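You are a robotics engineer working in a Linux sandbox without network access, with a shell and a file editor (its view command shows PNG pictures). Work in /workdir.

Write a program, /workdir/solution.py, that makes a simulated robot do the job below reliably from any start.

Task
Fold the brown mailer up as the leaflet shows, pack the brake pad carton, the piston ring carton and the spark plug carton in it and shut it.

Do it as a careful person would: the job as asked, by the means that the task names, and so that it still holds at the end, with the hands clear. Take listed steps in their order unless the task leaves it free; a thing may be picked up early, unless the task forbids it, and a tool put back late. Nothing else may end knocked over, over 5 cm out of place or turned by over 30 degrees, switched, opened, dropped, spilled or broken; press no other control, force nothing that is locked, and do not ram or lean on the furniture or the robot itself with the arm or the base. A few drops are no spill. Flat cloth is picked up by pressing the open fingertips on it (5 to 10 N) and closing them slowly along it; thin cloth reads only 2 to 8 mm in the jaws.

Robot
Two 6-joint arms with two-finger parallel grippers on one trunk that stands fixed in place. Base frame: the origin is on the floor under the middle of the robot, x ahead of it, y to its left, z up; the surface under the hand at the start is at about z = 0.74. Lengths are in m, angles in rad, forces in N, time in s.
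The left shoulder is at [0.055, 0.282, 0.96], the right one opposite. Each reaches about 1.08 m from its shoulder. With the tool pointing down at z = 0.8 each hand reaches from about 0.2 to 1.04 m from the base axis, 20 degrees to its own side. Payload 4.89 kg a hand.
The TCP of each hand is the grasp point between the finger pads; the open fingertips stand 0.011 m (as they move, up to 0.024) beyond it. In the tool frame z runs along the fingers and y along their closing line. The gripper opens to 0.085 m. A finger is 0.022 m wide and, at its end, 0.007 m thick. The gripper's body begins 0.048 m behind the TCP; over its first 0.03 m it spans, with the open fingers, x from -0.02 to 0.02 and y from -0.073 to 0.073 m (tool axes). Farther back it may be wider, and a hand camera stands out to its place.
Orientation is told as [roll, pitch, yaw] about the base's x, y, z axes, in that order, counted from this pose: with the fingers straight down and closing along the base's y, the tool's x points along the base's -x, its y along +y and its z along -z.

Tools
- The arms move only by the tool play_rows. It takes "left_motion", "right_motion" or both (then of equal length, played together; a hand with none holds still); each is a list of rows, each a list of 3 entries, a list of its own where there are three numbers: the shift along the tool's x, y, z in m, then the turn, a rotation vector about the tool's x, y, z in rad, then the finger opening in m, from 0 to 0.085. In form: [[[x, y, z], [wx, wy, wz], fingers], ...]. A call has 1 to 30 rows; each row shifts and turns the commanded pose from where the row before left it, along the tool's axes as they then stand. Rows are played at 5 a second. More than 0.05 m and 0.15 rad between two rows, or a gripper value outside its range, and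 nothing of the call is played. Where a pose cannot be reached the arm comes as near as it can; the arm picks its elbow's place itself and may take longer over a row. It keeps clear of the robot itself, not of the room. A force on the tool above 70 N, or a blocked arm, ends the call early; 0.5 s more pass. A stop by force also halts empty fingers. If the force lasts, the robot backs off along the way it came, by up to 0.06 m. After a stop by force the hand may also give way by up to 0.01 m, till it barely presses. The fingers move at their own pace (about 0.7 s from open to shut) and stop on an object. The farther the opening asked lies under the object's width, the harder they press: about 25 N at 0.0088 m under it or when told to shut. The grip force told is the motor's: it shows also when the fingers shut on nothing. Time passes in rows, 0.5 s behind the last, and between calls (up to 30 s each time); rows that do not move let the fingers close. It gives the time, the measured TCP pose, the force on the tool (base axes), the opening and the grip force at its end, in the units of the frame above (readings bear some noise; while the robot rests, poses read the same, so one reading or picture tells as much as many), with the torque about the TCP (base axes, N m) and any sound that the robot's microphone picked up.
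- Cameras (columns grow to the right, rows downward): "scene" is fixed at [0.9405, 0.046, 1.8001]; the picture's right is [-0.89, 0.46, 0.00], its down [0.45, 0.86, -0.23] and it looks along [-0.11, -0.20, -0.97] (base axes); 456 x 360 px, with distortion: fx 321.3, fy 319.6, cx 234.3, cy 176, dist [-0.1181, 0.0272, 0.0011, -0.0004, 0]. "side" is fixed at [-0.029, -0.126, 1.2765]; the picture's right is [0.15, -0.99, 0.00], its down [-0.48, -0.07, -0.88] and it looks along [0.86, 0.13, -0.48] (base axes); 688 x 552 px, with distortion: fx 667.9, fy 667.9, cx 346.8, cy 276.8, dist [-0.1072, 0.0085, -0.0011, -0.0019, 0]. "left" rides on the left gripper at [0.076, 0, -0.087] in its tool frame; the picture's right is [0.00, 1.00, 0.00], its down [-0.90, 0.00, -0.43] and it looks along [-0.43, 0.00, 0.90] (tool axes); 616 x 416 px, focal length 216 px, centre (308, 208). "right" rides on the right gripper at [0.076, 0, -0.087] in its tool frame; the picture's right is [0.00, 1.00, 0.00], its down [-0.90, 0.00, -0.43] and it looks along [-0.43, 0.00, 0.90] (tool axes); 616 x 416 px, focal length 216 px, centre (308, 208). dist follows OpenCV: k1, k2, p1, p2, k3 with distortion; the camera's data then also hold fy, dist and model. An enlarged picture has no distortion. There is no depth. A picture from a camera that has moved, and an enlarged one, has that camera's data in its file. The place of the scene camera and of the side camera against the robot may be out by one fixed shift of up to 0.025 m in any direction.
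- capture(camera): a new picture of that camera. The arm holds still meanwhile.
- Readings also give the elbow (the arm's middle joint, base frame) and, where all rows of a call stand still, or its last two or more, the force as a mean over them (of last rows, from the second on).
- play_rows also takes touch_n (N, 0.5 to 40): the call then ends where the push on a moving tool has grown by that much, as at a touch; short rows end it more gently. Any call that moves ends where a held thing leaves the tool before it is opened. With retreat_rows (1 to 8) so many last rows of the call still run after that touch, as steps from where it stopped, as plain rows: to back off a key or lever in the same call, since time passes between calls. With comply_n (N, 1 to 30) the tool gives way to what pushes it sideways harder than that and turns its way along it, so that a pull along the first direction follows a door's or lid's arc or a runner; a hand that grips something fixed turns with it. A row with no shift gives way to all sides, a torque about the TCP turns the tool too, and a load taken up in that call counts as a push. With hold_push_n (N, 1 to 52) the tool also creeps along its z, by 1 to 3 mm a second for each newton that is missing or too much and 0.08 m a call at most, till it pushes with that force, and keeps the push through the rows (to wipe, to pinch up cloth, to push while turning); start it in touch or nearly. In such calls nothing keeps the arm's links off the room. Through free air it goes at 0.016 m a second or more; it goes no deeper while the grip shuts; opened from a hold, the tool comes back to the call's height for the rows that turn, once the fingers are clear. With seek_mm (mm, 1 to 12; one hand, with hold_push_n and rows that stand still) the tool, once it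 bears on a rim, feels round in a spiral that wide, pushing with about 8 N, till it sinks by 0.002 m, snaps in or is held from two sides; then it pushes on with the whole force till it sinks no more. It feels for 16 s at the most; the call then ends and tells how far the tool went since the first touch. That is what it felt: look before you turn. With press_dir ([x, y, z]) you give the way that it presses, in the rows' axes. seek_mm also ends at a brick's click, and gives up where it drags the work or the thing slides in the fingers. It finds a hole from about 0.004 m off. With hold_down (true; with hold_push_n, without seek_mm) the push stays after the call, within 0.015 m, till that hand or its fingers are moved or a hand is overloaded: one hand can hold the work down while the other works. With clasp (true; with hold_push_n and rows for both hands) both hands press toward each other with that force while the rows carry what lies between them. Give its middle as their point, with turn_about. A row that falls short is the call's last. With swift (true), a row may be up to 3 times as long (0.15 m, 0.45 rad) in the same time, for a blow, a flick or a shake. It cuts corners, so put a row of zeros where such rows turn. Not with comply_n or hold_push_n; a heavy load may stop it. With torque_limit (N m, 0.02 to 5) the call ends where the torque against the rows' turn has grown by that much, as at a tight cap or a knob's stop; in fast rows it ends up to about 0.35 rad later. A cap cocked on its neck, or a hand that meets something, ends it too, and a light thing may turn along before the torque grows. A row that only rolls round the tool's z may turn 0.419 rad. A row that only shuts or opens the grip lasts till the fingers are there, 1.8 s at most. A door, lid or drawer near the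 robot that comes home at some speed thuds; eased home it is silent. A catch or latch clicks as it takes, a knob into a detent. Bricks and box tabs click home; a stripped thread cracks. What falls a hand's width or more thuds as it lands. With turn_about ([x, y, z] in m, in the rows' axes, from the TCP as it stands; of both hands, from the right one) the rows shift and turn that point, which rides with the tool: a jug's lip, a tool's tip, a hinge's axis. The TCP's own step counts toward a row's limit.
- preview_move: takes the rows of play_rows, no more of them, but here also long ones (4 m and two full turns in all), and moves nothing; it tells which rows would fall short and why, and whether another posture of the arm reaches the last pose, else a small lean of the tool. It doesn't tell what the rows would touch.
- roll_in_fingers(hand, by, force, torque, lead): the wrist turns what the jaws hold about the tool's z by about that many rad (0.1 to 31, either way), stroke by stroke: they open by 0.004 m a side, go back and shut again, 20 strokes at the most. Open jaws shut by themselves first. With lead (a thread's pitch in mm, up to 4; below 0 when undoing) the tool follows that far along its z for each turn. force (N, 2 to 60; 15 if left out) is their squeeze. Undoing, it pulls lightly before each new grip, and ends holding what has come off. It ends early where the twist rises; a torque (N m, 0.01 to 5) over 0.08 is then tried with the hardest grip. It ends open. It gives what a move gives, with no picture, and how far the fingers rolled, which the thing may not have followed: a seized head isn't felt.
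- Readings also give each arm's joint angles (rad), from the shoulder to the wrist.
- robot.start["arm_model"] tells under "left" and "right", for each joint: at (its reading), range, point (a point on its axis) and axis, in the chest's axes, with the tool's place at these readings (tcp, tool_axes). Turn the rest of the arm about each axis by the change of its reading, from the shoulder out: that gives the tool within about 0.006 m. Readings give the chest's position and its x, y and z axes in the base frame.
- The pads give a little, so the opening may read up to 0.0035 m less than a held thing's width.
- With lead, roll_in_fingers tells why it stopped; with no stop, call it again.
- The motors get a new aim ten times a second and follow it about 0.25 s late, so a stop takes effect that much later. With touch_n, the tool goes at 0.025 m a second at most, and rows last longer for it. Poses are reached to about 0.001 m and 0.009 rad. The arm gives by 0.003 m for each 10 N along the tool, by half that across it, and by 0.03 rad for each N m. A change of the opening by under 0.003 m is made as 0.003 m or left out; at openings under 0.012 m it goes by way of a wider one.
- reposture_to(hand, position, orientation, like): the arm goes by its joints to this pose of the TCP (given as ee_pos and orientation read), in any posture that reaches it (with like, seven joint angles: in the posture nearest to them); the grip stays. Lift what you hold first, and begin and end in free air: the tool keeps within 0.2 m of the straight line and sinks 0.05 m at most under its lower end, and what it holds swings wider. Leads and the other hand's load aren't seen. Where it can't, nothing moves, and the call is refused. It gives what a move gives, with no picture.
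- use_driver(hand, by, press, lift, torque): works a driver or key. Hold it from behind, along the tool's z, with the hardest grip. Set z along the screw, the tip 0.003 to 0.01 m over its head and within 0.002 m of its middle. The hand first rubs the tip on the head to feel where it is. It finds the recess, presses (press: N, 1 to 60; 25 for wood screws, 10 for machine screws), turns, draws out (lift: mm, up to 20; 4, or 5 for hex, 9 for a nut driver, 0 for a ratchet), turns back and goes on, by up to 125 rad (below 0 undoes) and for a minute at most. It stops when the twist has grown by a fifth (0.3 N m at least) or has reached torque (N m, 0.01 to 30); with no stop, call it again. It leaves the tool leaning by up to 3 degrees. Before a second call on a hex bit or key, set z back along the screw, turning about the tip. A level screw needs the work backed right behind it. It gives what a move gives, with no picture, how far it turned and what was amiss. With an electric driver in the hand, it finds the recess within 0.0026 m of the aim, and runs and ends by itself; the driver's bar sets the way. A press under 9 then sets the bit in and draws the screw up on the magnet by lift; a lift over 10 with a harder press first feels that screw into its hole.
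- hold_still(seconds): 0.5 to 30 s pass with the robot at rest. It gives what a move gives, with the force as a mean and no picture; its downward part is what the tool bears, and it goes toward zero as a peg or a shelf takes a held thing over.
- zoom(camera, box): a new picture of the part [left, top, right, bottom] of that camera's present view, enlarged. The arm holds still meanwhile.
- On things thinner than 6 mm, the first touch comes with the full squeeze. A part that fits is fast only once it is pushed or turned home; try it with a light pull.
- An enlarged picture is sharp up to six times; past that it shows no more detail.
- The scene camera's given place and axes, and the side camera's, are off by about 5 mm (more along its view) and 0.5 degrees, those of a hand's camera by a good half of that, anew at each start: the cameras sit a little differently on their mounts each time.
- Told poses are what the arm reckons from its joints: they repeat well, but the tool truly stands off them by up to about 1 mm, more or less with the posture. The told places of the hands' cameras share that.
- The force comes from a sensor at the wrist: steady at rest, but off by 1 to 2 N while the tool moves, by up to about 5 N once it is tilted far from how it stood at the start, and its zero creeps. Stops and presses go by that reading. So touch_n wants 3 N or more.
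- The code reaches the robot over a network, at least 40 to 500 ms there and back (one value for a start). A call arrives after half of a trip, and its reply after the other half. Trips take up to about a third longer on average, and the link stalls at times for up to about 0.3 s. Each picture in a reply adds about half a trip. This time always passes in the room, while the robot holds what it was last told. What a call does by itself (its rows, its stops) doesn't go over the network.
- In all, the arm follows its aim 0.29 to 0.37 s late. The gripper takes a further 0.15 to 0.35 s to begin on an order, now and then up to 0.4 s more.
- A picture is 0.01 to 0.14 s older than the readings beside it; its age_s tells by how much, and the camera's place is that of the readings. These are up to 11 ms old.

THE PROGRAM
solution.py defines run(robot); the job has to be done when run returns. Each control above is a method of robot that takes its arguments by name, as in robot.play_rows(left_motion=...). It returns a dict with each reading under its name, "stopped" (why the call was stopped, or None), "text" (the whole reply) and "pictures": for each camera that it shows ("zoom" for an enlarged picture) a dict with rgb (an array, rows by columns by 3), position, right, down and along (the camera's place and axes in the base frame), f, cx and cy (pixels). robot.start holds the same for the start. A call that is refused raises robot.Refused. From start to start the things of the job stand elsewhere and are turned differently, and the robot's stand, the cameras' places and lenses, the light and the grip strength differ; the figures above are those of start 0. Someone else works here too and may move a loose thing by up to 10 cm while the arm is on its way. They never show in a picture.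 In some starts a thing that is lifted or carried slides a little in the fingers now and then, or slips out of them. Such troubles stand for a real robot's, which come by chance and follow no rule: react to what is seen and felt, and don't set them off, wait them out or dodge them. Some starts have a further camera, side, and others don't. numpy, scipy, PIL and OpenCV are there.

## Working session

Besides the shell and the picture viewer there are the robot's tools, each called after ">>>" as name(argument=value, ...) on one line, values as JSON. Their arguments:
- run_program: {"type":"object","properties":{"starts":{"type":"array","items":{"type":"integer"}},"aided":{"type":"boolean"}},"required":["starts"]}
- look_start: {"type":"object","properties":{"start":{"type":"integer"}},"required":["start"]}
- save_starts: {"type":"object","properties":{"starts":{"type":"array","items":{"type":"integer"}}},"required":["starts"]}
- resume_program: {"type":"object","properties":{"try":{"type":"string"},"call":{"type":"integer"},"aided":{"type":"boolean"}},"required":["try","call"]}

Start 0 reads:
time: 0.0
left_ee_pos: [0.6343, 0.2653, 0.9773]
left_orientation: [0.0, 0.0, 0.0]
left_contact_force: [0.0, 0.0, 0.0]
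left_ft_torque: [0.0, 0.0, 0.0]
left_finger_gap: 0.0852
left_finger_force: 0.2
left_joint angles: [0.035, 0.279, 0.0, 1.682, 1.962, 1.571, 0.035]
left_elbow: [0.177, 0.4092, 1.369]
right_ee_pos: [0.7063, -0.2956, 0.9942]
right_orientation: [0.0, 0.0, -0.002]
right_contact_force: [0.0, 0.0, 0.0]
right_ft_torque: [0.0, 0.0, 0.0]
right_finger_gap: 0.0852
right_finger_force: 0.1
right_joint angles: [-0.014, 0.41, 0.0, 1.454, 1.864, 1.571, -0.014]
right_elbow: [0.2291, -0.416, 1.3501]
chest position: [-0.0, -0.0001, 0.96]
chest axes: [[1.0, -0.0002, 0.0], [0.0002, 1.0, 0.0], [0.0, 0.0, 1.0]]
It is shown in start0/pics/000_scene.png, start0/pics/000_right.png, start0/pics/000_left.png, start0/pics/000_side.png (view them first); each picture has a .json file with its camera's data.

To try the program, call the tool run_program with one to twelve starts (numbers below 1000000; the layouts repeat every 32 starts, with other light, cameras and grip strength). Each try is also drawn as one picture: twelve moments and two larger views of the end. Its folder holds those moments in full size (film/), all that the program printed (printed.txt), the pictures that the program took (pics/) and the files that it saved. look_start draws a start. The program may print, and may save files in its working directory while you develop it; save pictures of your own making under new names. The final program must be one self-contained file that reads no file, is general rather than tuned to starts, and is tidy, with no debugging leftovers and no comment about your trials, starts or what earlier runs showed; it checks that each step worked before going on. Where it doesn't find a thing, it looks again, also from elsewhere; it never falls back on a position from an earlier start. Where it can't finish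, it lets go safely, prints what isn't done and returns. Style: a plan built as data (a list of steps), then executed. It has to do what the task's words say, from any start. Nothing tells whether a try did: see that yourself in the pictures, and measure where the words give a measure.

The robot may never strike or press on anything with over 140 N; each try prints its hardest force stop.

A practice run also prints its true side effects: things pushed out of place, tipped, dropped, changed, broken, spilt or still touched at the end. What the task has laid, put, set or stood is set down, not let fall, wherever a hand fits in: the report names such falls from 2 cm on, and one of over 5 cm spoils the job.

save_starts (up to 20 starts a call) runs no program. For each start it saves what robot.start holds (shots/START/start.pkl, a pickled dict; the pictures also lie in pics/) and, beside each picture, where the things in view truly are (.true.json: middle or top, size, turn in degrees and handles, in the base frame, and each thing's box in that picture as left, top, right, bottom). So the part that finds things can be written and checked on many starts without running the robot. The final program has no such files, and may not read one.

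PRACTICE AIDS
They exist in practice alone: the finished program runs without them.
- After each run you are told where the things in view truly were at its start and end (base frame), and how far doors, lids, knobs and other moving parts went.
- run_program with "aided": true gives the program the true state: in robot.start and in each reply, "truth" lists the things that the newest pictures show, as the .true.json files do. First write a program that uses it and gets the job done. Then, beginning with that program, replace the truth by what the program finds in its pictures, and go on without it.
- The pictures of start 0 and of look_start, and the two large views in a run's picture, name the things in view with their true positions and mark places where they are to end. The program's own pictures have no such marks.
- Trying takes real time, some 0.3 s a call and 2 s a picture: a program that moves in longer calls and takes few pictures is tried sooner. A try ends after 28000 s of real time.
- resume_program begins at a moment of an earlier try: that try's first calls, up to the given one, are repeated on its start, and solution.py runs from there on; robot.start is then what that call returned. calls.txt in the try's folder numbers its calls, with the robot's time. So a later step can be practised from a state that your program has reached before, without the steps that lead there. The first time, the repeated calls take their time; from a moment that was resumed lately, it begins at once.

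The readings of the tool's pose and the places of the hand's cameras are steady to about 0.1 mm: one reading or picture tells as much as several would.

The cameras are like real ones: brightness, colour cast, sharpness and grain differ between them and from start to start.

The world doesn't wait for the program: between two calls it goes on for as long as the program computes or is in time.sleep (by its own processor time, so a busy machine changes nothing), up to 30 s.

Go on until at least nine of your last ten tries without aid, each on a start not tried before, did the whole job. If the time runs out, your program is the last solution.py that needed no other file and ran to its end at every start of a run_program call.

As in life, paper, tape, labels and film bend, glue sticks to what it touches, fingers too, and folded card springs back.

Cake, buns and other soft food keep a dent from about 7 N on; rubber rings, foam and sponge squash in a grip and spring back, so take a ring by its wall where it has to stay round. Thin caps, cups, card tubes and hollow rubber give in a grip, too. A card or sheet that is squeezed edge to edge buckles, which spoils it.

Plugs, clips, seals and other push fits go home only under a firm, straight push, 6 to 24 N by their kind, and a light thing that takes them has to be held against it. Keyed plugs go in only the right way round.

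```bash
cd /workdir && ls -laR . | head -50 && cat start0/pics/*.json; nproc; python3 -V; pip list 2>/dev/null
```

```text
.:
total 16
drwxr-xr-x  4 agent agent 4096 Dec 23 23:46 .
drwxr-xr-x 22 root  root  4096 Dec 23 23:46 ..
drwxr-xr-x  2 agent agent 4096 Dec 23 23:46 pics
drwxr-xr-x  3 agent agent 4096 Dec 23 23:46 start0

./pics:
total 8
drwxr-xr-x 2 agent agent 4096 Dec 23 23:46 .
drwxr-xr-x 4 agent agent 4096 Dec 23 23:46 ..

./start0:
total 12
drwxr-xr-x 3 agent agent 4096 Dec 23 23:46 .
drwxr-xr-x 4 agent agent 4096 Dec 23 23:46 ..
drwxr-xr-x 2 agent agent 4096 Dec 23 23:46 pics

./start0/pics:
total 1448
drwxr-xr-x 2 agent agent   4096 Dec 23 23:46 .
drwxr-xr-x 3 agent agent   4096 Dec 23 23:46 ..
-rw-r--r-- 1 agent agent    196 Jan  1  1970 000_left.json
-rw-r--r-- 1 agent agent 321687 Jan  1  1970 000_left.png
-rw-r--r-- 1 agent agent    197 Jan  1  1970 000_right.json
-rw-r--r-- 1 agent agent 386707 Jan  1  1970 000_right.png
-rw-r--r-- 1 agent agent    274 Jan  1  1970 000_scene.json
-rw-r--r-- 1 agent agent 253752 Jan  1  1970 000_scene.png
-rw-r--r-- 1 agent agent    275 Jan  1  1970 000_side.json
-rw-r--r-- 1 agent agent 490749 Jan  1  1970 000_side.png
{"position": [0.5585, 0.2659, 1.0638], "right": [-0.0006, 1.0, -0.0018], "down": [0.9029, 0.0012, 0.4299], "along": [0.4299, -0.0013, -0.9029], "f": 216.3, "cx": 308.0, "cy": 208.0, "age_s": 0.05}{"position": [0.6299, -0.2953, 1.0809], "right": [0.0003, 1.0, -0.0023], "down": [0.9032, 0.0008, 0.4292], "along": [0.4292, -0.0022, -0.9032], "f": 216.3, "cx": 308.0, "cy": 208.0, "age_s": 0.043}{"position": [0.9405, 0.046, 1.8001], "right": [-0.8869, 0.462, 0.0], "down": [0.4498, 0.8635, -0.2279], "along": [-0.1053, -0.2022, -0.9737], "f": 321.3, "cx": 234.3, "cy": 176.0, "fy": 319.6, "dist": [-0.1181, 0.0272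, 0.0011, -0.0004, 0], "model": "radial", "age_s": 0.05}{"position": [-0.029, -0.126, 1.2765], "right": [0.1531, -0.9882, 0.0], "down": [-0.4779, -0.074, -0.8753], "along": [0.865, 0.134, -0.4836], "f": 667.9, "cx": 346.8, "cy": 276.8, "fy": 667.9, "dist": [-0.1072, 0.0085, -0.0011, -0.0019, 0], "model": "radial", "age_s": 0.091}2
Python 3.13.15
```

View /workdir/start0/pics/000_scene.png

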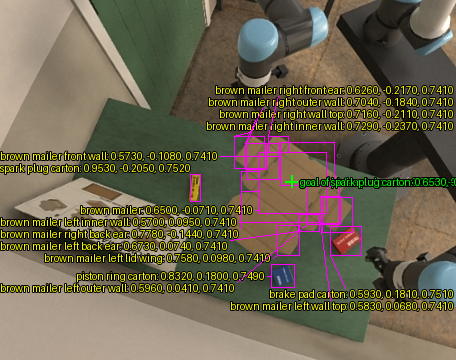

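View /workdir/start0/pics/000_right.png

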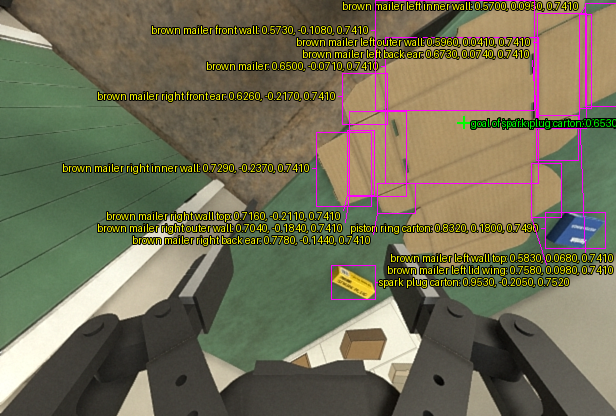

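View /workdir/start0/pics/000_left.png

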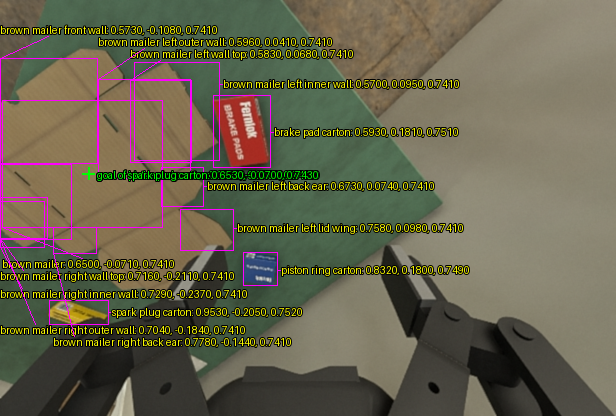

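View /workdir/start0/pics/000_side.png

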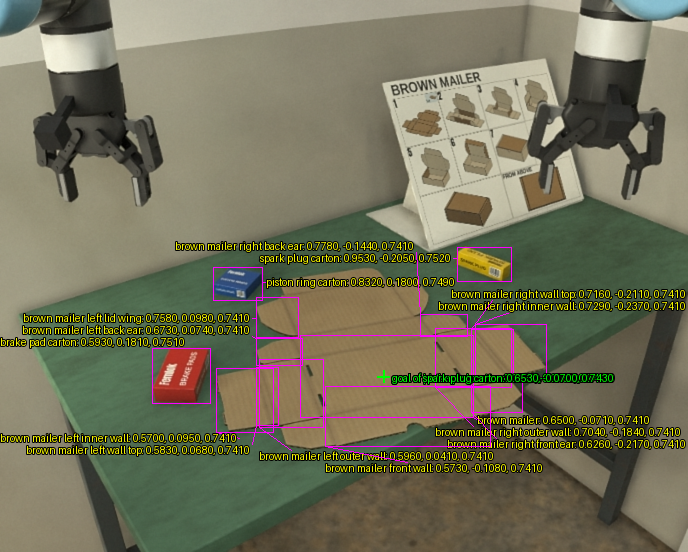

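>>> save_starts(starts=[0,1,2,3,4,5,6,7,8,9,10,11,12,13,14,15])

```text
shots/0: start.pkl, pics/000_scene.true.json, pics/000_right.true.json, pics/000_left.true.json, pics/000_side.true.json
shots/1: start.pkl, pics/000_scene.true.json, pics/000_right.true.json, pics/000_left.true.json, pics/000_side.true.json
shots/2: start.pkl, pics/000_scene.true.json, pics/000_right.true.json, pics/000_left.true.json, pics/000_side.true.json
shots/3: start.pkl, pics/000_scene.true.json, pics/000_right.true.json, pics/000_left.true.json, pics/000_side.true.json
shots/4: start.pkl, pics/000_scene.true.json, pics/000_right.true.json, pics/000_left.true.json, pics/000_side.true.json
shots/5: start.pkl, pics/000_scene.true.json, pics/000_right.true.json, pics/000_left.true.json, pics/000_side.true.json
shots/6: start.pkl, pics/000_scene.true.json, pics/000_right.true.json, pics/000_left.true.json, pics/000_side.true.json
shots/7: start.pkl, pics/000_scene.true.json, pics/000_right.true.json, pics/000_left.true.json, pics/000_side.true.json
shots/8: start.pkl, pics/000_scene.true.json, pics/000_right.true.json, pics/000_left.true.json, pics/000_side.true.json
shots/9: start.pkl, pics/000_scene.true.json, pics/000_right.true.json, pics/000_left.true.json, pics/000_side.true.json
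shots/10: start.pkl, pics/000_scene.true.json, pics/000_right.true.json, pics/000_left.true.json, pics/000_side.true.json
shots/11: start.pkl, pics/000_scene.true.json, pics/000_right.true.json, pics/000_left.true.json, pics/000_side.true.json
shots/12: start.pkl, pics/000_scene.true.json, pics/000_right.true.json, pics/000_left.true.json, pics/000_side.true.json
shots/13: start.pkl, pics/000_scene.true.json, pics/000_right.true.json, pics/000_left.true.json, pics/000_side.true.json
shots/14: start.pkl, pics/000_scene.true.json, pics/000_right.true.json, pics/000_left.true.json, pics/000_side.true.json
shots/15: start.pkl, pics/000_scene.true.json, pics/000_right.true.json, pics/000_left.true.json, pics/000_side.true.json
```

```bash
cd /workdir && ls -R shots | head -60; cat shots/0/pics/*scene.true.json; python3 -c "
import pickle
d=pickle.load(open('shots/0/start.pkl','rb'))
for k,v in d.items():
    if k!='pictures': print(k,':',v)
"; python3 -c "import cv2,scipy,numpy;print(cv2.__version__,scipy.__version__,numpy.__version__)"; python3 -c "import matplotlib"; free -g
```

```text
shots:
0
1
10
11
12
13
14
15
2
3
4
5
6
7
8
9

shots/0:
pics
start.pkl

shots/0/pics:
000_left.json
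000_left.png
000_left.true.json
000_right.json
000_right.png
000_right.true.json
000_scene.json
000_scene.png
000_scene.true.json
000_side.json
000_side.png
000_side.true.json

shots/1:
pics
start.pkl

shots/1/pics:
000_left.json
000_left.png
000_left.true.json
000_right.json
000_right.png
000_right.true.json
000_scene.json
000_scene.png
000_scene.true.json
000_side.json
000_side.png
000_side.true.json

shots/10:
pics
start.pkl

shots/10/pics:
000_left.json
{"time_s": 0.0, "things": [{"name": "brown mailer", "centre": [0.65, -0.071, 0.741], "size": [0.196, 0.118, 0.003], "yaw": -64.0, "tilt": 0, "foot_top_z": [0.74, 0.743], "box": [259, 152, 326, 213]}, {"name": "brake pad carton", "centre": [0.593, 0.181, 0.751], "size": [0.084, 0.052, 0.022], "yaw": 7.0, "tilt": 0, "foot_top_z": [0.74, 0.762], "box": [330, 226, 361, 255]}, {"name": "brown mailer inside", "top": [0.653, -0.07, 0.743], "size": [0.152, 0.091], "yaw": -64.0}, {"name": "piston ring carton", "centre": [0.832, 0.18, 0.749], "size": [0.056, 0.056, 0.018], "yaw": -100.0, "tilt": 0, "foot_top_z": [0.74, 0.758], "box": [271, 264, 294, 287]}, {"name": "spark plug carton", "centre": [0.953, -0.205, 0.752], "size": [0.088, 0.024, 0.024], "yaw": 57.0, "tilt": 0, "foot_top_z": [0.74, 0.764], "box": [190, 174, 200, 201]}, {"name": "brown mailer right inner wall", "centre": [0.729, -0.237, 0.741], "handles": [[0.737, -0.254, 0.741]], "moves": "turns", "axis": [-0.9, -0.43, 0.0], "pivot": [0.718, -0.214, 0.741], "now": 0.0, "shut_open": [90.0, 0.0], "box": [234, 136, 264, 168]}, {"name": "brown mailer right wall top", "centre": [0.716, -0.211, 0.741], "moves": "turns", "axis": [-0.9, -0.43, 0.0], "pivot": [0.715, -0.208, 0.741], "now": 0.0, "shut_open": [90.0, 0.0], "box": [245, 143, 266, 169]}, {"name": "brown mailer right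 outer wall", "centre": [0.704, -0.184, 0.741], "moves": "turns", "axis": [-0.9, -0.43, 0.0], "pivot": [0.692, -0.16, 0.741], "now": -0.0, "shut_open": [90.0, 0.0], "box": [246, 143, 279, 179]}, {"name": "brown mailer right front ear", "centre": [0.626, -0.217, 0.741], "handles": [[0.638, -0.234, 0.741]], "moves": "turns", "axis": [-0.9, -0.43, 0.0], "pivot": [0.613, -0.194, 0.741], "now": -0.0, "shut_open": [90.0, 0.0], "box": [268, 136, 288, 152]}, {"name": "brown mailer left inner wall", "centre": [0.57, 0.095, 0.741], "handles": [[0.562, 0.111, 0.741]], "moves": "turns", "axis": [0.9, 0.43, 0.0], "pivot": [0.581, 0.071, 0.741], "now": 0.0, "shut_open": [90.0, 0.0], "box": [322, 197, 352, 232]}, {"name": "brown mailer right back ear", "centre": [0.778, -0.144, 0.741], "handles": [[0.783, -0.165, 0.741]], "moves": "turns", "axis": [-0.9, -0.43, 0.0], "pivot": [0.768, -0.12, 0.741], "now": 0.0, "shut_open": [90.0, 0.0], "box": [241, 171, 259, 191]}, {"name": "brown mailer left back ear", "centre": [0.673, 0.074, 0.741], "handles": [[0.661, 0.091, 0.741]], "moves": "turns", "axis": [0.9, 0.43, 0.0], "pivot": [0.686, 0.052, 0.741], "now": 0.0, "shut_open": [90.0, 0.0], "box": [298, 214, 319, 231]}, {"name": "brown mailer left wall top", "centre": [0.583, 0.068, 0.741], "moves": "turns", "axis": [0.9, 0.43, 0.0], "pivot": [0.584, 0.065, 0.741], "now": 0.0, "shut_open": [90.0, 0.0], "box": [320, 196, 340, 223]}, {"name": "brown mailer left lid wing", "centre": [0.758, 0.098, 0.741], "handles": [[0.762, 0.119, 0.741]], "moves": "turns", "axis": [0.9, 0.43, 0.0], "pivot": [0.763, 0.08, 0.741], "now": 0.0, "shut_open": [90.0, 0.0], "box": [277, 225, 299, 255]}, {"name": "brown mailer left outer wall", "centre": [0.596, 0.041, 0.741], "moves": "turns", "axis": [0.9, 0.43, 0.0],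 "pivot": [0.607, 0.017, 0.741], "now": -0.0, "shut_open": [90.0, 0.0], "box": [307, 186, 339, 224]}, {"name": "brown mailer front wall", "centre": [0.573, -0.108, 0.741], "moves": "turns", "axis": [-0.43, 0.9, 0.0], "pivot": [0.596, -0.097, 0.741], "now": 0.0, "shut_open": [90.0, 0.0], "box": [280, 142, 334, 185]}]}stopped : None
text : time: 0.0
left_ee_pos: [0.6343, 0.2653, 0.9773]
left_orientation: [0.0, 0.0, 0.0]
left_contact_force: [0.0, 0.0, 0.0]
left_ft_torque: [0.0, 0.0, 0.0]
left_finger_gap: 0.0852
left_finger_force: 0.2
left_joint angles: [0.035, 0.279, 0.0, 1.682, 1.962, 1.571, 0.035]
left_elbow: [0.177, 0.4092, 1.369]
right_ee_pos: [0.7063, -0.2956, 0.9942]
right_orientation: [0.0, 0.0, -0.002]
right_contact_force: [0.0, 0.0, 0.0]
right_ft_torque: [0.0, 0.0, 0.0]
right_finger_gap: 0.0852
right_finger_force: 0.1
right_joint angles: [-0.014, 0.41, 0.0, 1.454, 1.864, 1.571, -0.014]
right_elbow: [0.2291, -0.416, 1.3501]
chest position: [-0.0, -0.0001, 0.96]
chest axes: [[1.0, -0.0002, 0.0], [0.0002, 1.0, 0.0], [0.0, 0.0, 1.0]]
time : 0.0
left_ee_pos : [0.6343, 0.2653, 0.9773]
left_orientation : [0.0, 0.0, 0.0]
left_contact_force : [0.0, 0.0, 0.0]
left_ft_torque : [0.0, 0.0, 0.0]
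left_finger_gap : 0.0852
left_finger_force : 0.2
left_joint angles : [0.035, 0.279, 0.0, 1.682, 1.962, 1.571, 0.035]
left_elbow : [0.177, 0.4092, 1.369]
right_ee_pos : [0.7063, -0.2956, 0.9942]
right_orientation : [0.0, 0.0, -0.002]
right_contact_force : [0.0, 0.0, 0.0]
right_ft_torque : [0.0, 0.0, 0.0]
right_finger_gap : 0.0852
right_finger_force : 0.1
right_joint angles : [-0.014, 0.41, 0.0, 1.454, 1.864, 1.571, -0.014]
right_elbow : [0.2291, -0.416, 1.3501]
chest position : [-0.0, -0.0001, 0.96]
chest axes : [[1.0, -0.0002, 0.0], [0.0002, 1.0, 0.0], [0.0, 0.0, 1.0]]
arm_model : {'left': {'at': [0.03543, 0.2789, 0.0, 1.68285, 1.96158, 1.5708, 0.03508], 'range': [[-2.96706, 2.96706], [-1.65806, 1.95477], [0.0, 0.0], [0.03491, 2.86234], [-1.15192, 4.76475], [-2.96706, 2.96706], [-3.05433, 3.05433]], 'point': [[0.06, 0.42, 0.0], [0.0551, 0.2821, 0.0], [0.0551, 0.2821, 0.0], [0.1767, 0.4089, 0.4086], [0.5389, 0.396, 0.2592], [0.5344, 0.2691, 0.2592], [0.6343, 0.2656, 0.1592]], 'axis': [[0.0, 0.0, -1.0], [0.0354, 0.9994, 0.0], [0.0, 0.0, 0.0], [0.0354, 0.9994, 0.0], [-0.0354, -0.9994, 0.0], [0.9994, -0.0354, 0.0], [0.0, 0.0, 1.0]], 'slides': [False, False, False, False, False, False, False], 'tcp': [0.6343, 0.2656, 0.0172], 'tool_axes': [[-1.0, 0.0004, 0.0], [0.0004, 1.0, 0.0], [0.0, 0.0, -1.0]]}, 'right': {'at': [-0.01449, 0.40998, 0.0, 1.45456, 1.86419, 1.57132, -0.01361], 'range': [[-2.96706, 2.96706], [-1.65806, 1.95477], [0.0, 0.0], [0.03491, 2.86234], [-1.15192, 4.76475], [-2.96706, 2.96706], [-3.05433, 3.05433]], 'point': [[0.06, -0.42, 0.0], [0.062, -0.282, 0.0], [0.062, -0.282, 0.0], [0.2295, -0.4155, 0.3898], [0.6046, -0.4209, 0.2763], [0.6065, -0.2939, 0.2763], [0.7065, -0.2955, 0.1763]], 'axis': [[0.0, 0.0, 1.0], [0.0146, 0.9999, 0.0], [0.0, 0.0, 0.0], [0.0146,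 0.9999, 0.0], [-0.0146, -0.9999, 0.0], [-0.9999, 0.0146, 0.0003], [-0.0003, -0.0005, -1.0]], 'slides': [False, False, False, False, False, False, False], 'tcp': [0.7064, -0.2955, 0.0342], 'tool_axes': [[-1.0, 0.001, 0.0003], [0.001, 1.0, -0.0005], [-0.0003, -0.0005, -1.0]]}}
4.12.0 1.16.1 2.3.5
               total        used        free      shared  buff/cache   available
Mem:               3           0           3           0           0           3
Swap:              0           0           0Traceback (most recent call last):
  File "<string>", line 1, in <module>
    import matplotlib
ModuleNotFoundError: No module named 'matplotlib'
```

```bash
cd /workdir && mkdir -p tools tmp && cat > tools/montage.py <<'E'
import sys,cv2,numpy as np
def montage(files,out,cols=3,w=None):
    ims=[cv2.imread(f) if isinstance(f,str) else f for f in files]
    ims=[i for i in ims if i is not None]
    if w: ims=[cv2.resize(i,(w,int(i.shape[0]*w/i.shape[1])),interpolation=cv2.INTER_AREA if w<i.shape[1] else cv2.INTER_CUBIC) for i in ims]
    W=max(i.shape[1] for i in ims);H=max(i.shape[0] for i in ims)
    rows=(len(ims)+cols-1)//cols
    M=np.zeros((rows*H,cols*W,3),np.uint8)
    for k,i in enumerate(ims):
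        M[k//cols*H:k//cols*H+i.shape[0],k%cols*W:k%cols*W+i.shape[1]]=i
    cv2.imwrite(out,M)
if __name__=='__main__':
    montage(sys.argv[4:],sys.argv[1],int(sys.argv[2]),int(sys.argv[3]) or None)
E
python3 - <<'E'
import json,glob,pickle
for s in range(16):
    T={}
    for f in glob.glob(f'shots/{s}/pics/*.true.json'):
        for t in json.load(open(f))['things']: T[t['name']]=t
    d=pickle.load(open(f'shots/{s}/start.pkl','rb'))
    print(s,d['left_ee_pos'],d['right_ee_pos'],d['chest position'],list(d['pictures']))
    for n,t in T.items():
        if 'size' in t: print('   ',n,t.get('centre',t.get('top')),t['size'],t['yaw'])
    if s==0:
        for n,t in T.items():
            if 'size' not in t: print({k:v for k,v in t.items() if k!='box'})
E
python3 tools/montage.py tmp/m.png 4 480 shots/{0,1,2,3,4,5,6,7,8,9,10,11,12,13,14,15}/pics/000_side.png
```

```text
0 [0.6343, 0.2653, 0.9773] [0.7063, -0.2956, 0.9942] [-0.0, -0.0001, 0.96] ['scene', 'right', 'left', 'side']
    brown mailer [0.65, -0.071, 0.741] [0.196, 0.118, 0.003] -64.0
    brake pad carton [0.593, 0.181, 0.751] [0.084, 0.052, 0.022] 7.0
    brown mailer inside [0.653, -0.07, 0.743] [0.152, 0.091] -64.0
    piston ring carton [0.832, 0.18, 0.749] [0.056, 0.056, 0.018] -100.0
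    spark plug carton [0.953, -0.205, 0.752] [0.088, 0.024, 0.024] 57.0
{'name': 'brown mailer right inner wall', 'centre': [0.729, -0.237, 0.741], 'handles': [[0.737, -0.254, 0.741]], 'moves': 'turns', 'axis': [-0.9, -0.43, 0.0], 'pivot': [0.718, -0.214, 0.741], 'now': 0.0, 'shut_open': [90.0, 0.0]}
{'name': 'brown mailer right wall top', 'centre': [0.716, -0.211, 0.741], 'moves': 'turns', 'axis': [-0.9, -0.43, 0.0], 'pivot': [0.715, -0.208, 0.741], 'now': 0.0, 'shut_open': [90.0, 0.0]}
{'name': 'brown mailer right outer wall', 'centre': [0.704, -0.184, 0.741], 'moves': 'turns', 'axis': [-0.9, -0.43, 0.0], 'pivot': [0.692, -0.16, 0.741], 'now': -0.0, 'shut_open': [90.0, 0.0]}
{'name': 'brown mailer right front ear', 'centre': [0.626, -0.217, 0.741], 'handles': [[0.638, -0.234, 0.741]], 'moves': 'turns', 'axis': [-0.9, -0.43, 0.0], 'pivot': [0.613, -0.194, 0.741], 'now': -0.0, 'shut_open': [90.0, 0.0]}
{'name': 'brown mailer left inner wall', 'centre': [0.57, 0.095, 0.741], 'handles': [[0.562, 0.111, 0.741]], 'moves': 'turns', 'axis': [0.9, 0.43, 0.0], 'pivot': [0.581, 0.071, 0.741], 'now': 0.0, 'shut_open': [90.0, 0.0]}
{'name': 'brown mailer right back ear', 'centre': [0.778, -0.144, 0.741], 'handles': [[0.783, -0.165, 0.741]], 'moves': 'turns', 'axis': [-0.9, -0.43, 0.0], 'pivot': [0.768, -0.12, 0.741], 'now': 0.0, 'shut_open': [90.0, 0.0]}
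{'name': 'brown mailer left back ear', 'centre': [0.673, 0.074, 0.741], 'handles': [[0.661, 0.091, 0.741]], 'moves': 'turns', 'axis': [0.9, 0.43, 0.0], 'pivot': [0.686, 0.052, 0.741], 'now': 0.0, 'shut_open': [90.0, 0.0]}
{'name': 'brown mailer left wall top', 'centre': [0.583, 0.068, 0.741], 'moves': 'turns', 'axis': [0.9, 0.43, 0.0], 'pivot': [0.584, 0.065, 0.741], 'now': 0.0, 'shut_open': [90.0, 0.0]}
{'name': 'brown mailer left lid wing', 'centre': [0.758, 0.098, 0.741], 'handles': [[0.762, 0.119, 0.741]], 'moves': 'turns', 'axis': [0.9, 0.43, 0.0], 'pivot': [0.763, 0.08, 0.741], 'now': 0.0, 'shut_open': [90.0, 0.0]}
{'name': 'brown mailer left outer wall', 'centre': [0.596, 0.041, 0.741], 'moves': 'turns', 'axis': [0.9, 0.43, 0.0], 'pivot': [0.607, 0.017, 0.741], 'now': -0.0, 'shut_open': [90.0, 0.0]}
{'name': 'brown mailer front wall', 'centre': [0.573, -0.108, 0.741], 'moves': 'turns', 'axis': [-0.43, 0.9, 0.0], 'pivot': [0.596, -0.097, 0.741], 'now': 0.0, 'shut_open': [90.0, 0.0]}
1 [0.5325, 0.1751, 1.079] [0.5526, -0.351, 0.9926] [0.0, -0.0001, 0.9601] ['scene', 'right', 'left', 'side']
    brown mailer [0.68, -0.186, 0.741] [0.196, 0.118, 0.003] -33.0
    brake pad carton [0.608, 0.158, 0.751] [0.084, 0.052, 0.022] 9.0
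    brown mailer inside [0.682, -0.183, 0.743] [0.152, 0.091] -33.0
    piston ring carton [0.839, 0.118, 0.749] [0.056, 0.056, 0.018] 52.0
    spark plug carton [0.993, -0.36, 0.752] [0.088, 0.024, 0.024] -145.0
2 [0.5253, 0.1954, 1.0369] [0.5631, -0.2347, 1.0617] [0.0, 0.0, 0.9599] ['scene', 'right', 'left', 'side']
    brown mailer [0.774, -0.047, 0.741] [0.196, 0.118, 0.003] 58.0
    brake pad carton [0.746, 0.231, 0.751] [0.084, 0.052, 0.022] -40.0
    brown mailer inside [0.771, -0.045, 0.743] [0.152, 0.091] 58.0
    piston ring carton [0.534, 0.241, 0.749] [0.056, 0.056, 0.018] 158.0
    spark plug carton [0.956, -0.286, 0.752] [0.088, 0.024, 0.024] 110.0
3 [0.5888, 0.1741, 1.0271] [0.4886, -0.3486, 1.0718] [0.0001, -0.0, 0.9601] ['scene', 'right', 'left', 'side']
    brown mailer [0.778, -0.164, 0.741] [0.196, 0.118, 0.003] -24.0
    brake pad carton [0.559, 0.096, 0.751] [0.084, 0.052, 0.022] 151.0
    brown mailer inside [0.779, -0.16, 0.743] [0.152, 0.091] -24.0
    piston ring carton [0.822, 0.19, 0.749] [0.056, 0.056, 0.018] 174.0
    spark plug carton [0.923, -0.395, 0.752] [0.088, 0.024, 0.024] -118.0
4 [0.5546, 0.0873, 1.0378] [0.5349, -0.3184, 1.0713] [0.0001, -0.0, 0.9599] ['scene', 'right', 'left', 'side']
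    brown mailer [0.633, -0.188, 0.741] [0.196, 0.118, 0.003] -47.0
    brake pad carton [0.471, 0.099, 0.751] [0.084, 0.052, 0.022] 166.0
    brown mailer inside [0.636, -0.185, 0.743] [0.152, 0.091] -47.0
    piston ring carton [0.753, 0.129, 0.749] [0.056, 0.056, 0.018] 156.0
    spark plug carton [0.861, -0.26, 0.752] [0.088, 0.024, 0.024] -55.0
5 [0.6704, 0.3072, 1.0529] [0.6159, -0.1876, 1.0694] [-0.0001, -0.0002, 0.9599] ['scene', 'right', 'left', 'side']
    brown mailer [0.751, 0.013, 0.741] [0.196, 0.118, 0.003] -20.0
    brake pad carton [0.46, 0.119, 0.751] [0.084, 0.052, 0.022] 93.0
    brown mailer inside [0.752, 0.017, 0.743] [0.152, 0.091] -20.0
    piston ring carton [0.601, 0.266, 0.749] [0.056, 0.056, 0.018] 61.0
    spark plug carton [0.884, -0.31, 0.752] [0.088, 0.024, 0.024] 70.0
6 [0.6545, 0.2512, 1.0663] [0.5226, -0.361, 1.0058] [0.0001, -0.0001, 0.96] ['scene', 'right', 'left', 'side']
    brown mailer [0.726, -0.133, 0.741] [0.196, 0.118, 0.003] 170.0
    brake pad carton [0.756, 0.178, 0.751] [0.084, 0.052, 0.022] 97.0
    brown mailer inside [0.725, -0.137, 0.743] [0.152, 0.091] 170.0
    piston ring carton [0.557, 0.032, 0.749] [0.056, 0.056, 0.018] 37.0
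    spark plug carton [0.936, -0.385, 0.752] [0.088, 0.024, 0.024] -56.0
7 [0.5846, 0.1877, 0.9818] [0.5993, -0.3881, 0.9913] [0.0001, -0.0, 0.9599] ['scene', 'right', 'left', 'side']
    brown mailer [0.699, -0.082, 0.741] [0.196, 0.118, 0.003] -72.0
    brake pad carton [0.614, 0.165, 0.751] [0.084, 0.052, 0.022] 52.0
    brown mailer inside [0.702, -0.081, 0.743] [0.152, 0.091] -72.0
    piston ring carton [0.495, 0.078, 0.749] [0.056, 0.056, 0.018] 75.0
    spark plug carton [0.94, -0.378, 0.752] [0.088, 0.024, 0.024] -3.0
8 [0.6972, 0.3238, 1.0158] [0.5339, -0.3222, 0.9759] [-0.0001, -0.0, 0.96] ['scene', 'right', 'left', 'side']
    brown mailer [0.772, -0.046, 0.741] [0.196, 0.118, 0.003] -52.0
    brake pad carton [0.514, 0.053, 0.751] [0.084, 0.052, 0.022] -70.0
    brown mailer inside [0.775, -0.044, 0.743] [0.152, 0.091] -52.0
    piston ring carton [0.727, 0.223, 0.749] [0.056, 0.056, 0.018] 88.0
    spark plug carton [0.99, -0.378, 0.752] [0.088, 0.024, 0.024] 117.0
9 [0.636, 0.2886, 1.0587] [0.6029, -0.3048, 1.0033] [0.0002, -0.0001, 0.9599] ['scene', 'right', 'left', 'side']
    brown mailer [0.774, -0.083, 0.741] [0.196, 0.118, 0.003] -23.0
    brake pad carton [0.516, 0.176, 0.751] [0.084, 0.052, 0.022] -79.0
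    brown mailer inside [0.776, -0.079, 0.743] [0.152, 0.091] -23.0
    piston ring carton [0.672, 0.244, 0.749] [0.056, 0.056, 0.018] -177.0
    spark plug carton [0.943, -0.284, 0.752] [0.088, 0.024, 0.024] 130.0
10 [0.5352, 0.1656, 1.0581] [0.5855, -0.3652, 1.0496] [-0.0, 0.0001, 0.9598] ['scene', 'right', 'left', 'side']
    brown mailer [0.708, -0.182, 0.741] [0.196, 0.118, 0.003] -38.0
    brake pad carton [0.749, 0.196, 0.751] [0.084, 0.052, 0.022] 172.0
    brown mailer inside [0.71, -0.179, 0.743] [0.152, 0.091] -38.0
    piston ring carton [0.695, 0.091, 0.749] [0.056, 0.056, 0.018] 23.0
    spark plug carton [0.952, -0.235, 0.752] [0.088, 0.024, 0.024] -48.0
11 [0.5508, 0.1047, 0.9859] [0.6578, -0.456, 1.0558] [0.0001, 0.0001, 0.96] ['scene', 'right', 'left', 'side']
    brown mailer [0.661, -0.164, 0.741] [0.196, 0.118, 0.003] -64.0
    brake pad carton [0.53, 0.096, 0.751] [0.084, 0.052, 0.022] 171.0
    brown mailer inside [0.665, -0.162, 0.743] [0.152, 0.091] -64.0
    piston ring carton [0.435, 0.017, 0.749] [0.056, 0.056, 0.018] 116.0
    spark plug carton [0.84, -0.412, 0.752] [0.088, 0.024, 0.024] -175.0
12 [0.6375, 0.2456, 1.0061] [0.6832, -0.2234, 0.9718] [-0.0, -0.0001, 0.96] ['scene', 'right', 'left', 'side']
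    brown mailer [0.7, -0.034, 0.741] [0.196, 0.118, 0.003] -51.0
    brake pad carton [0.682, 0.283, 0.751] [0.084, 0.052, 0.022] -120.0
    brown mailer inside [0.703, -0.031, 0.743] [0.152, 0.091] -51.0
    piston ring carton [0.588, 0.215, 0.749] [0.056, 0.056, 0.018] 156.0
    spark plug carton [0.975, -0.295, 0.752] [0.088, 0.024, 0.024] -44.0
13 [0.5633, 0.2842, 1.022] [0.6, -0.3327, 0.9745] [-0.0001, -0.0003, 0.96] ['scene', 'right', 'left', 'side']
    brown mailer [0.77, -0.047, 0.741] [0.196, 0.118, 0.003] -45.0
    brake pad carton [0.56, 0.174, 0.751] [0.084, 0.052, 0.022] -88.0
    brown mailer inside [0.773, -0.044, 0.743] [0.152, 0.091] -45.0
    piston ring carton [0.737, 0.234, 0.749] [0.056, 0.056, 0.018] 24.0
    spark plug carton [0.96, -0.347, 0.752] [0.088, 0.024, 0.024] -93.0
14 [0.6313, 0.1875, 1.0667] [0.6697, -0.4281, 1.015] [-0.0, -0.0, 0.9601] ['scene', 'right', 'left', 'side']
    brown mailer [0.743, -0.12, 0.741] [0.196, 0.118, 0.003] -25.0
    brake pad carton [0.604, 0.141, 0.751] [0.084, 0.052, 0.022] -38.0
    brown mailer inside [0.745, -0.116, 0.743] [0.152, 0.091] -25.0
    piston ring carton [0.696, 0.17, 0.749] [0.056, 0.056, 0.018] -84.0
    spark plug carton [0.953, -0.347, 0.752] [0.088, 0.024, 0.024] -21.0
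15 [0.6325, 0.3128, 1.0669] [0.5187, -0.2138, 1.0743] [0.0002, 0.0, 0.9599] ['scene', 'right', 'left', 'side']
    brown mailer [0.763, -0.059, 0.741] [0.196, 0.118, 0.003] -29.0
    brake pad carton [0.67, 0.212, 0.751] [0.084, 0.052, 0.022] -178.0
    brown mailer inside [0.765, -0.056, 0.743] [0.152, 0.091] -29.0
    piston ring carton [0.486, 0.153, 0.749] [0.056, 0.056, 0.018] -24.0
    spark plug carton [0.925, -0.284, 0.752] [0.088, 0.024, 0.024] -106.0
```

View /workdir/tmp/m.png

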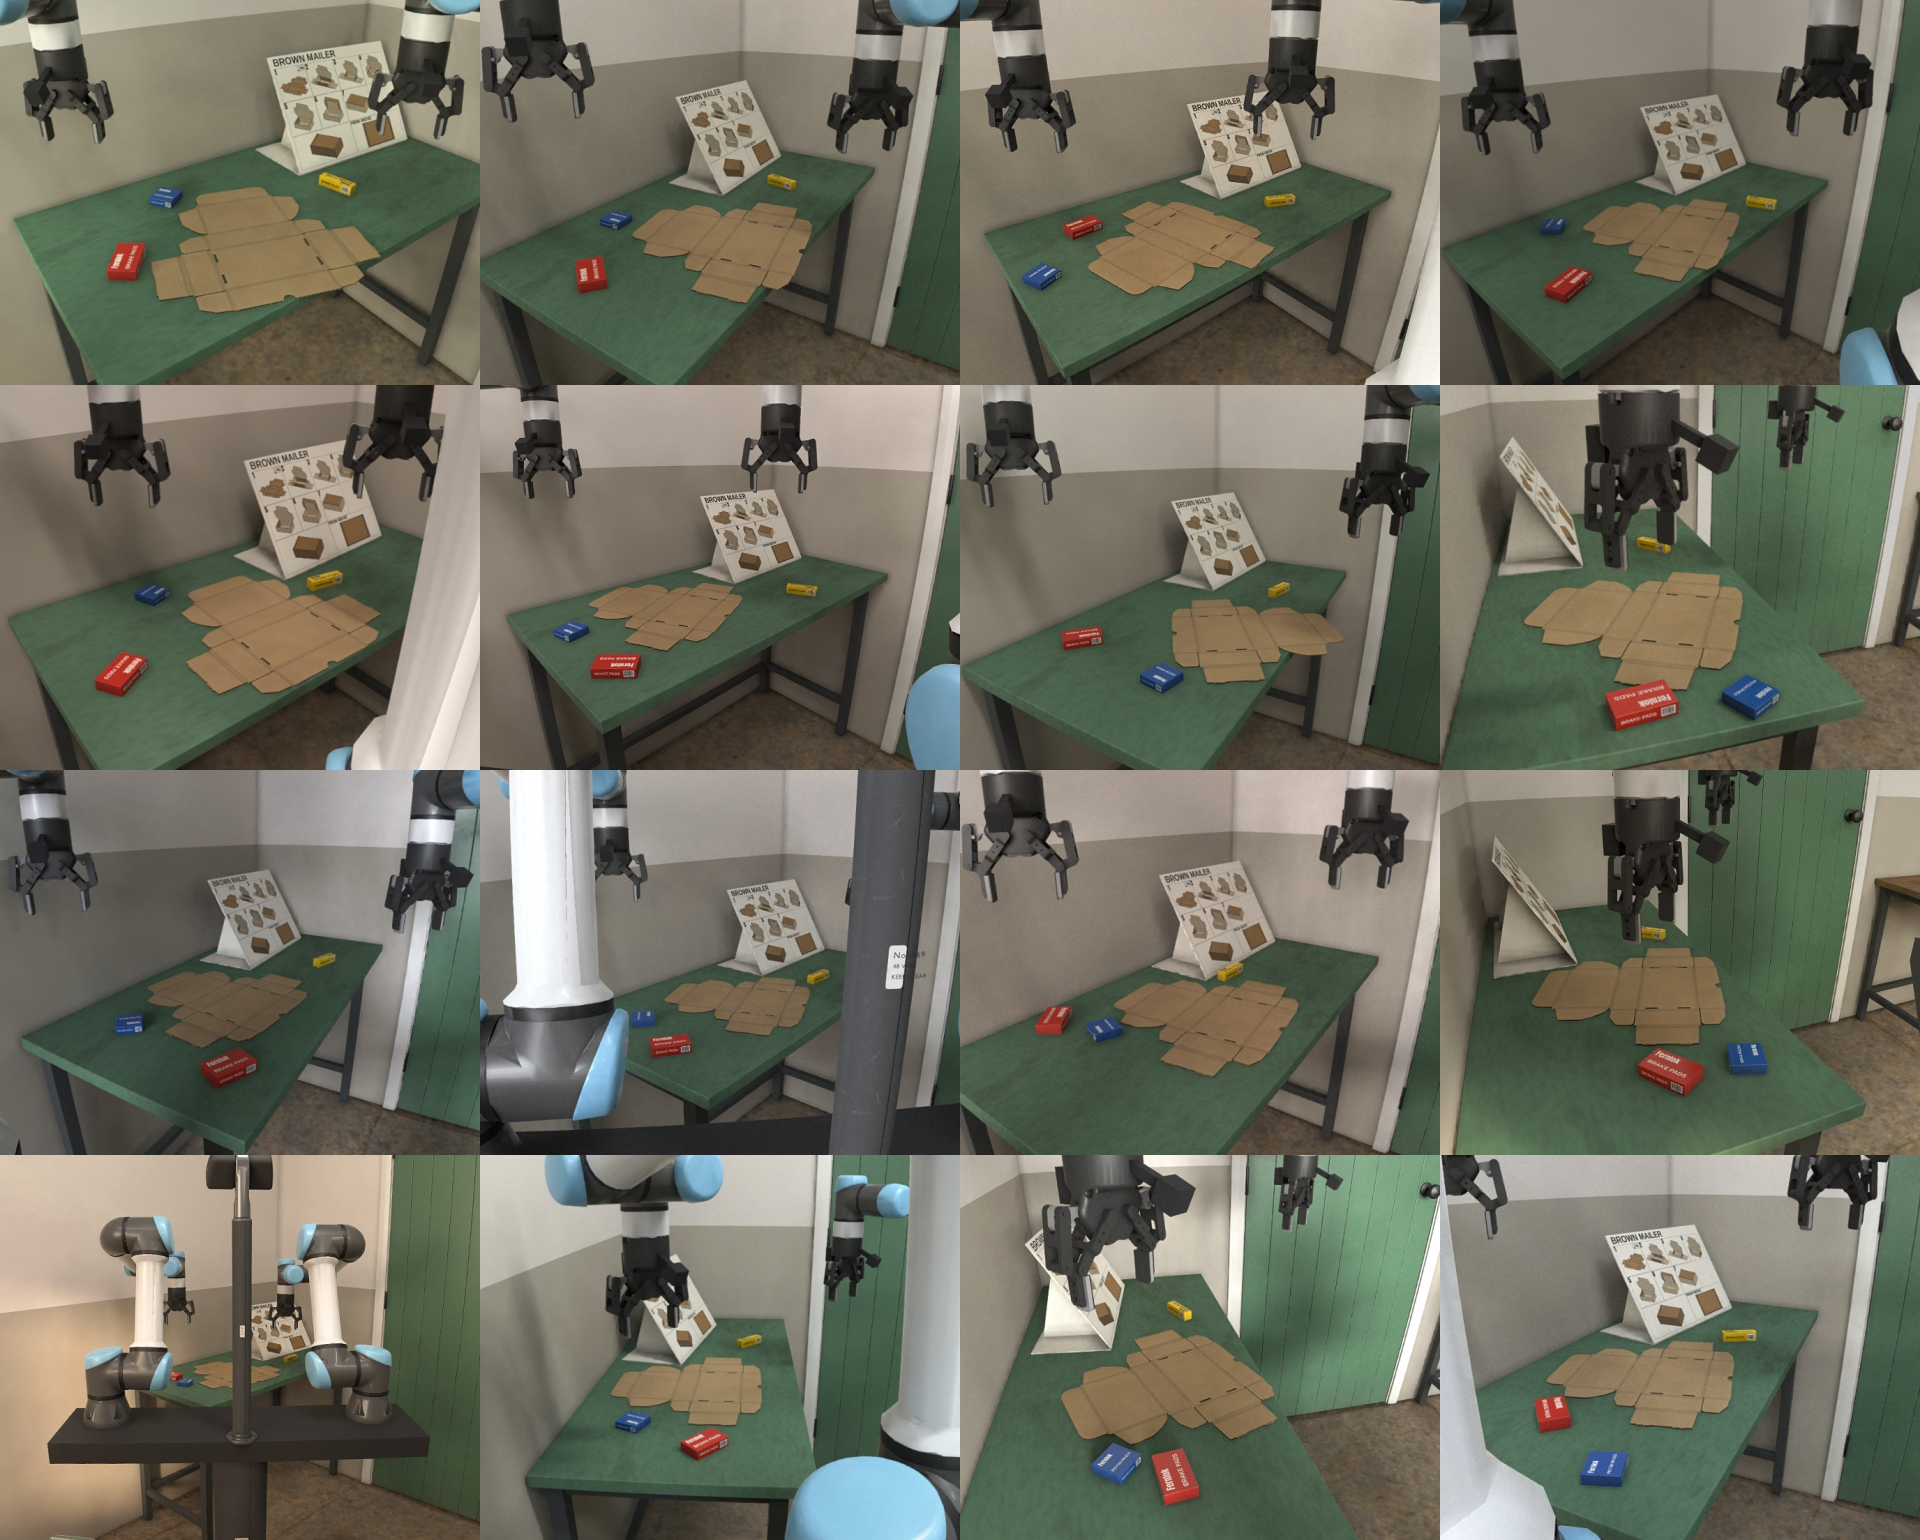

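>>> save_starts(starts=[16,17,18,19,20,21,22,23,24,25,26,27,28,29,30,31])

```text
shots/16: start.pkl, pics/000_scene.true.json, pics/000_right.true.json, pics/000_left.true.json, pics/000_side.true.json
shots/17: start.pkl, pics/000_scene.true.json, pics/000_right.true.json, pics/000_left.true.json, pics/000_side.true.json
shots/18: start.pkl, pics/000_scene.true.json, pics/000_right.true.json, pics/000_left.true.json, pics/000_side.true.json
shots/19: start.pkl, pics/000_scene.true.json, pics/000_right.true.json, pics/000_left.true.json, pics/000_side.true.json
shots/20: start.pkl, pics/000_scene.true.json, pics/000_right.true.json, pics/000_left.true.json, pics/000_side.true.json
shots/21: start.pkl, pics/000_scene.true.json, pics/000_right.true.json, pics/000_left.true.json, pics/000_side.true.json
shots/22: start.pkl, pics/000_scene.true.json, pics/000_right.true.json, pics/000_left.true.json, pics/000_side.true.json
shots/23: start.pkl, pics/000_scene.true.json, pics/000_right.true.json, pics/000_left.true.json, pics/000_side.true.json
shots/24: start.pkl, pics/000_scene.true.json, pics/000_right.true.json, pics/000_left.true.json, pics/000_side.true.json
shots/25: start.pkl, pics/000_scene.true.json, pics/000_right.true.json, pics/000_left.true.json, pics/000_side.true.json
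shots/26: start.pkl, pics/000_scene.true.json, pics/000_right.true.json, pics/000_left.true.json, pics/000_side.true.json
shots/27: start.pkl, pics/000_scene.true.json, pics/000_right.true.json, pics/000_left.true.json, pics/000_side.true.json
shots/28: start.pkl, pics/000_scene.true.json, pics/000_right.true.json, pics/000_left.true.json, pics/000_side.true.json
shots/29: start.pkl, pics/000_scene.true.json, pics/000_right.true.json, pics/000_left.true.json, pics/000_side.true.json
shots/30: start.pkl, pics/000_scene.true.json, pics/000_right.true.json, pics/000_left.true.json, pics/000_side.true.json
shots/31: start.pkl, pics/000_scene.true.json, pics/000_right.true.json, pics/000_left.true.json, pics/000_side.true.json
```

```bash
cd /workdir && cat > solution.py <<'E'
import numpy as np, json
from PIL import Image
def run(robot):
    def sv(r,n):
        for k,p in r['pictures'].items():
            Image.fromarray(p['rgb']).save(f'{n}_{k}.png')
            print(n,k,p['rgb'].shape,{a:b for a,b in p.items() if a!='rgb'})
    r=robot.play_rows(right_motion=[[[0.03,-0.02,-0.02],[0,0,0],0.085]]*5)
    print(r['text']); print(r.keys()); sv(r,'mv')
    r=robot.zoom(camera='side',box=[375,50,595,255]); sv(r,'leaf')
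    print(r['text'])
    r=robot.zoom(camera='side',box=[385,80,495,150]); sv(r,'leaf1')
    r=robot.zoom(camera='side',box=[470,65,580,135]); sv(r,'leaf2')
    r=robot.zoom(camera='side',box=[400,130,510,200]); sv(r,'leaf3')
    r=robot.zoom(camera='scene',box=[220,120,365,265]); sv(r,'blank')
    print(json.dumps(r.get('truth')))
    print([a for a in dir(robot) if not a.startswith('_')])
E
```

```text
(no output)
```

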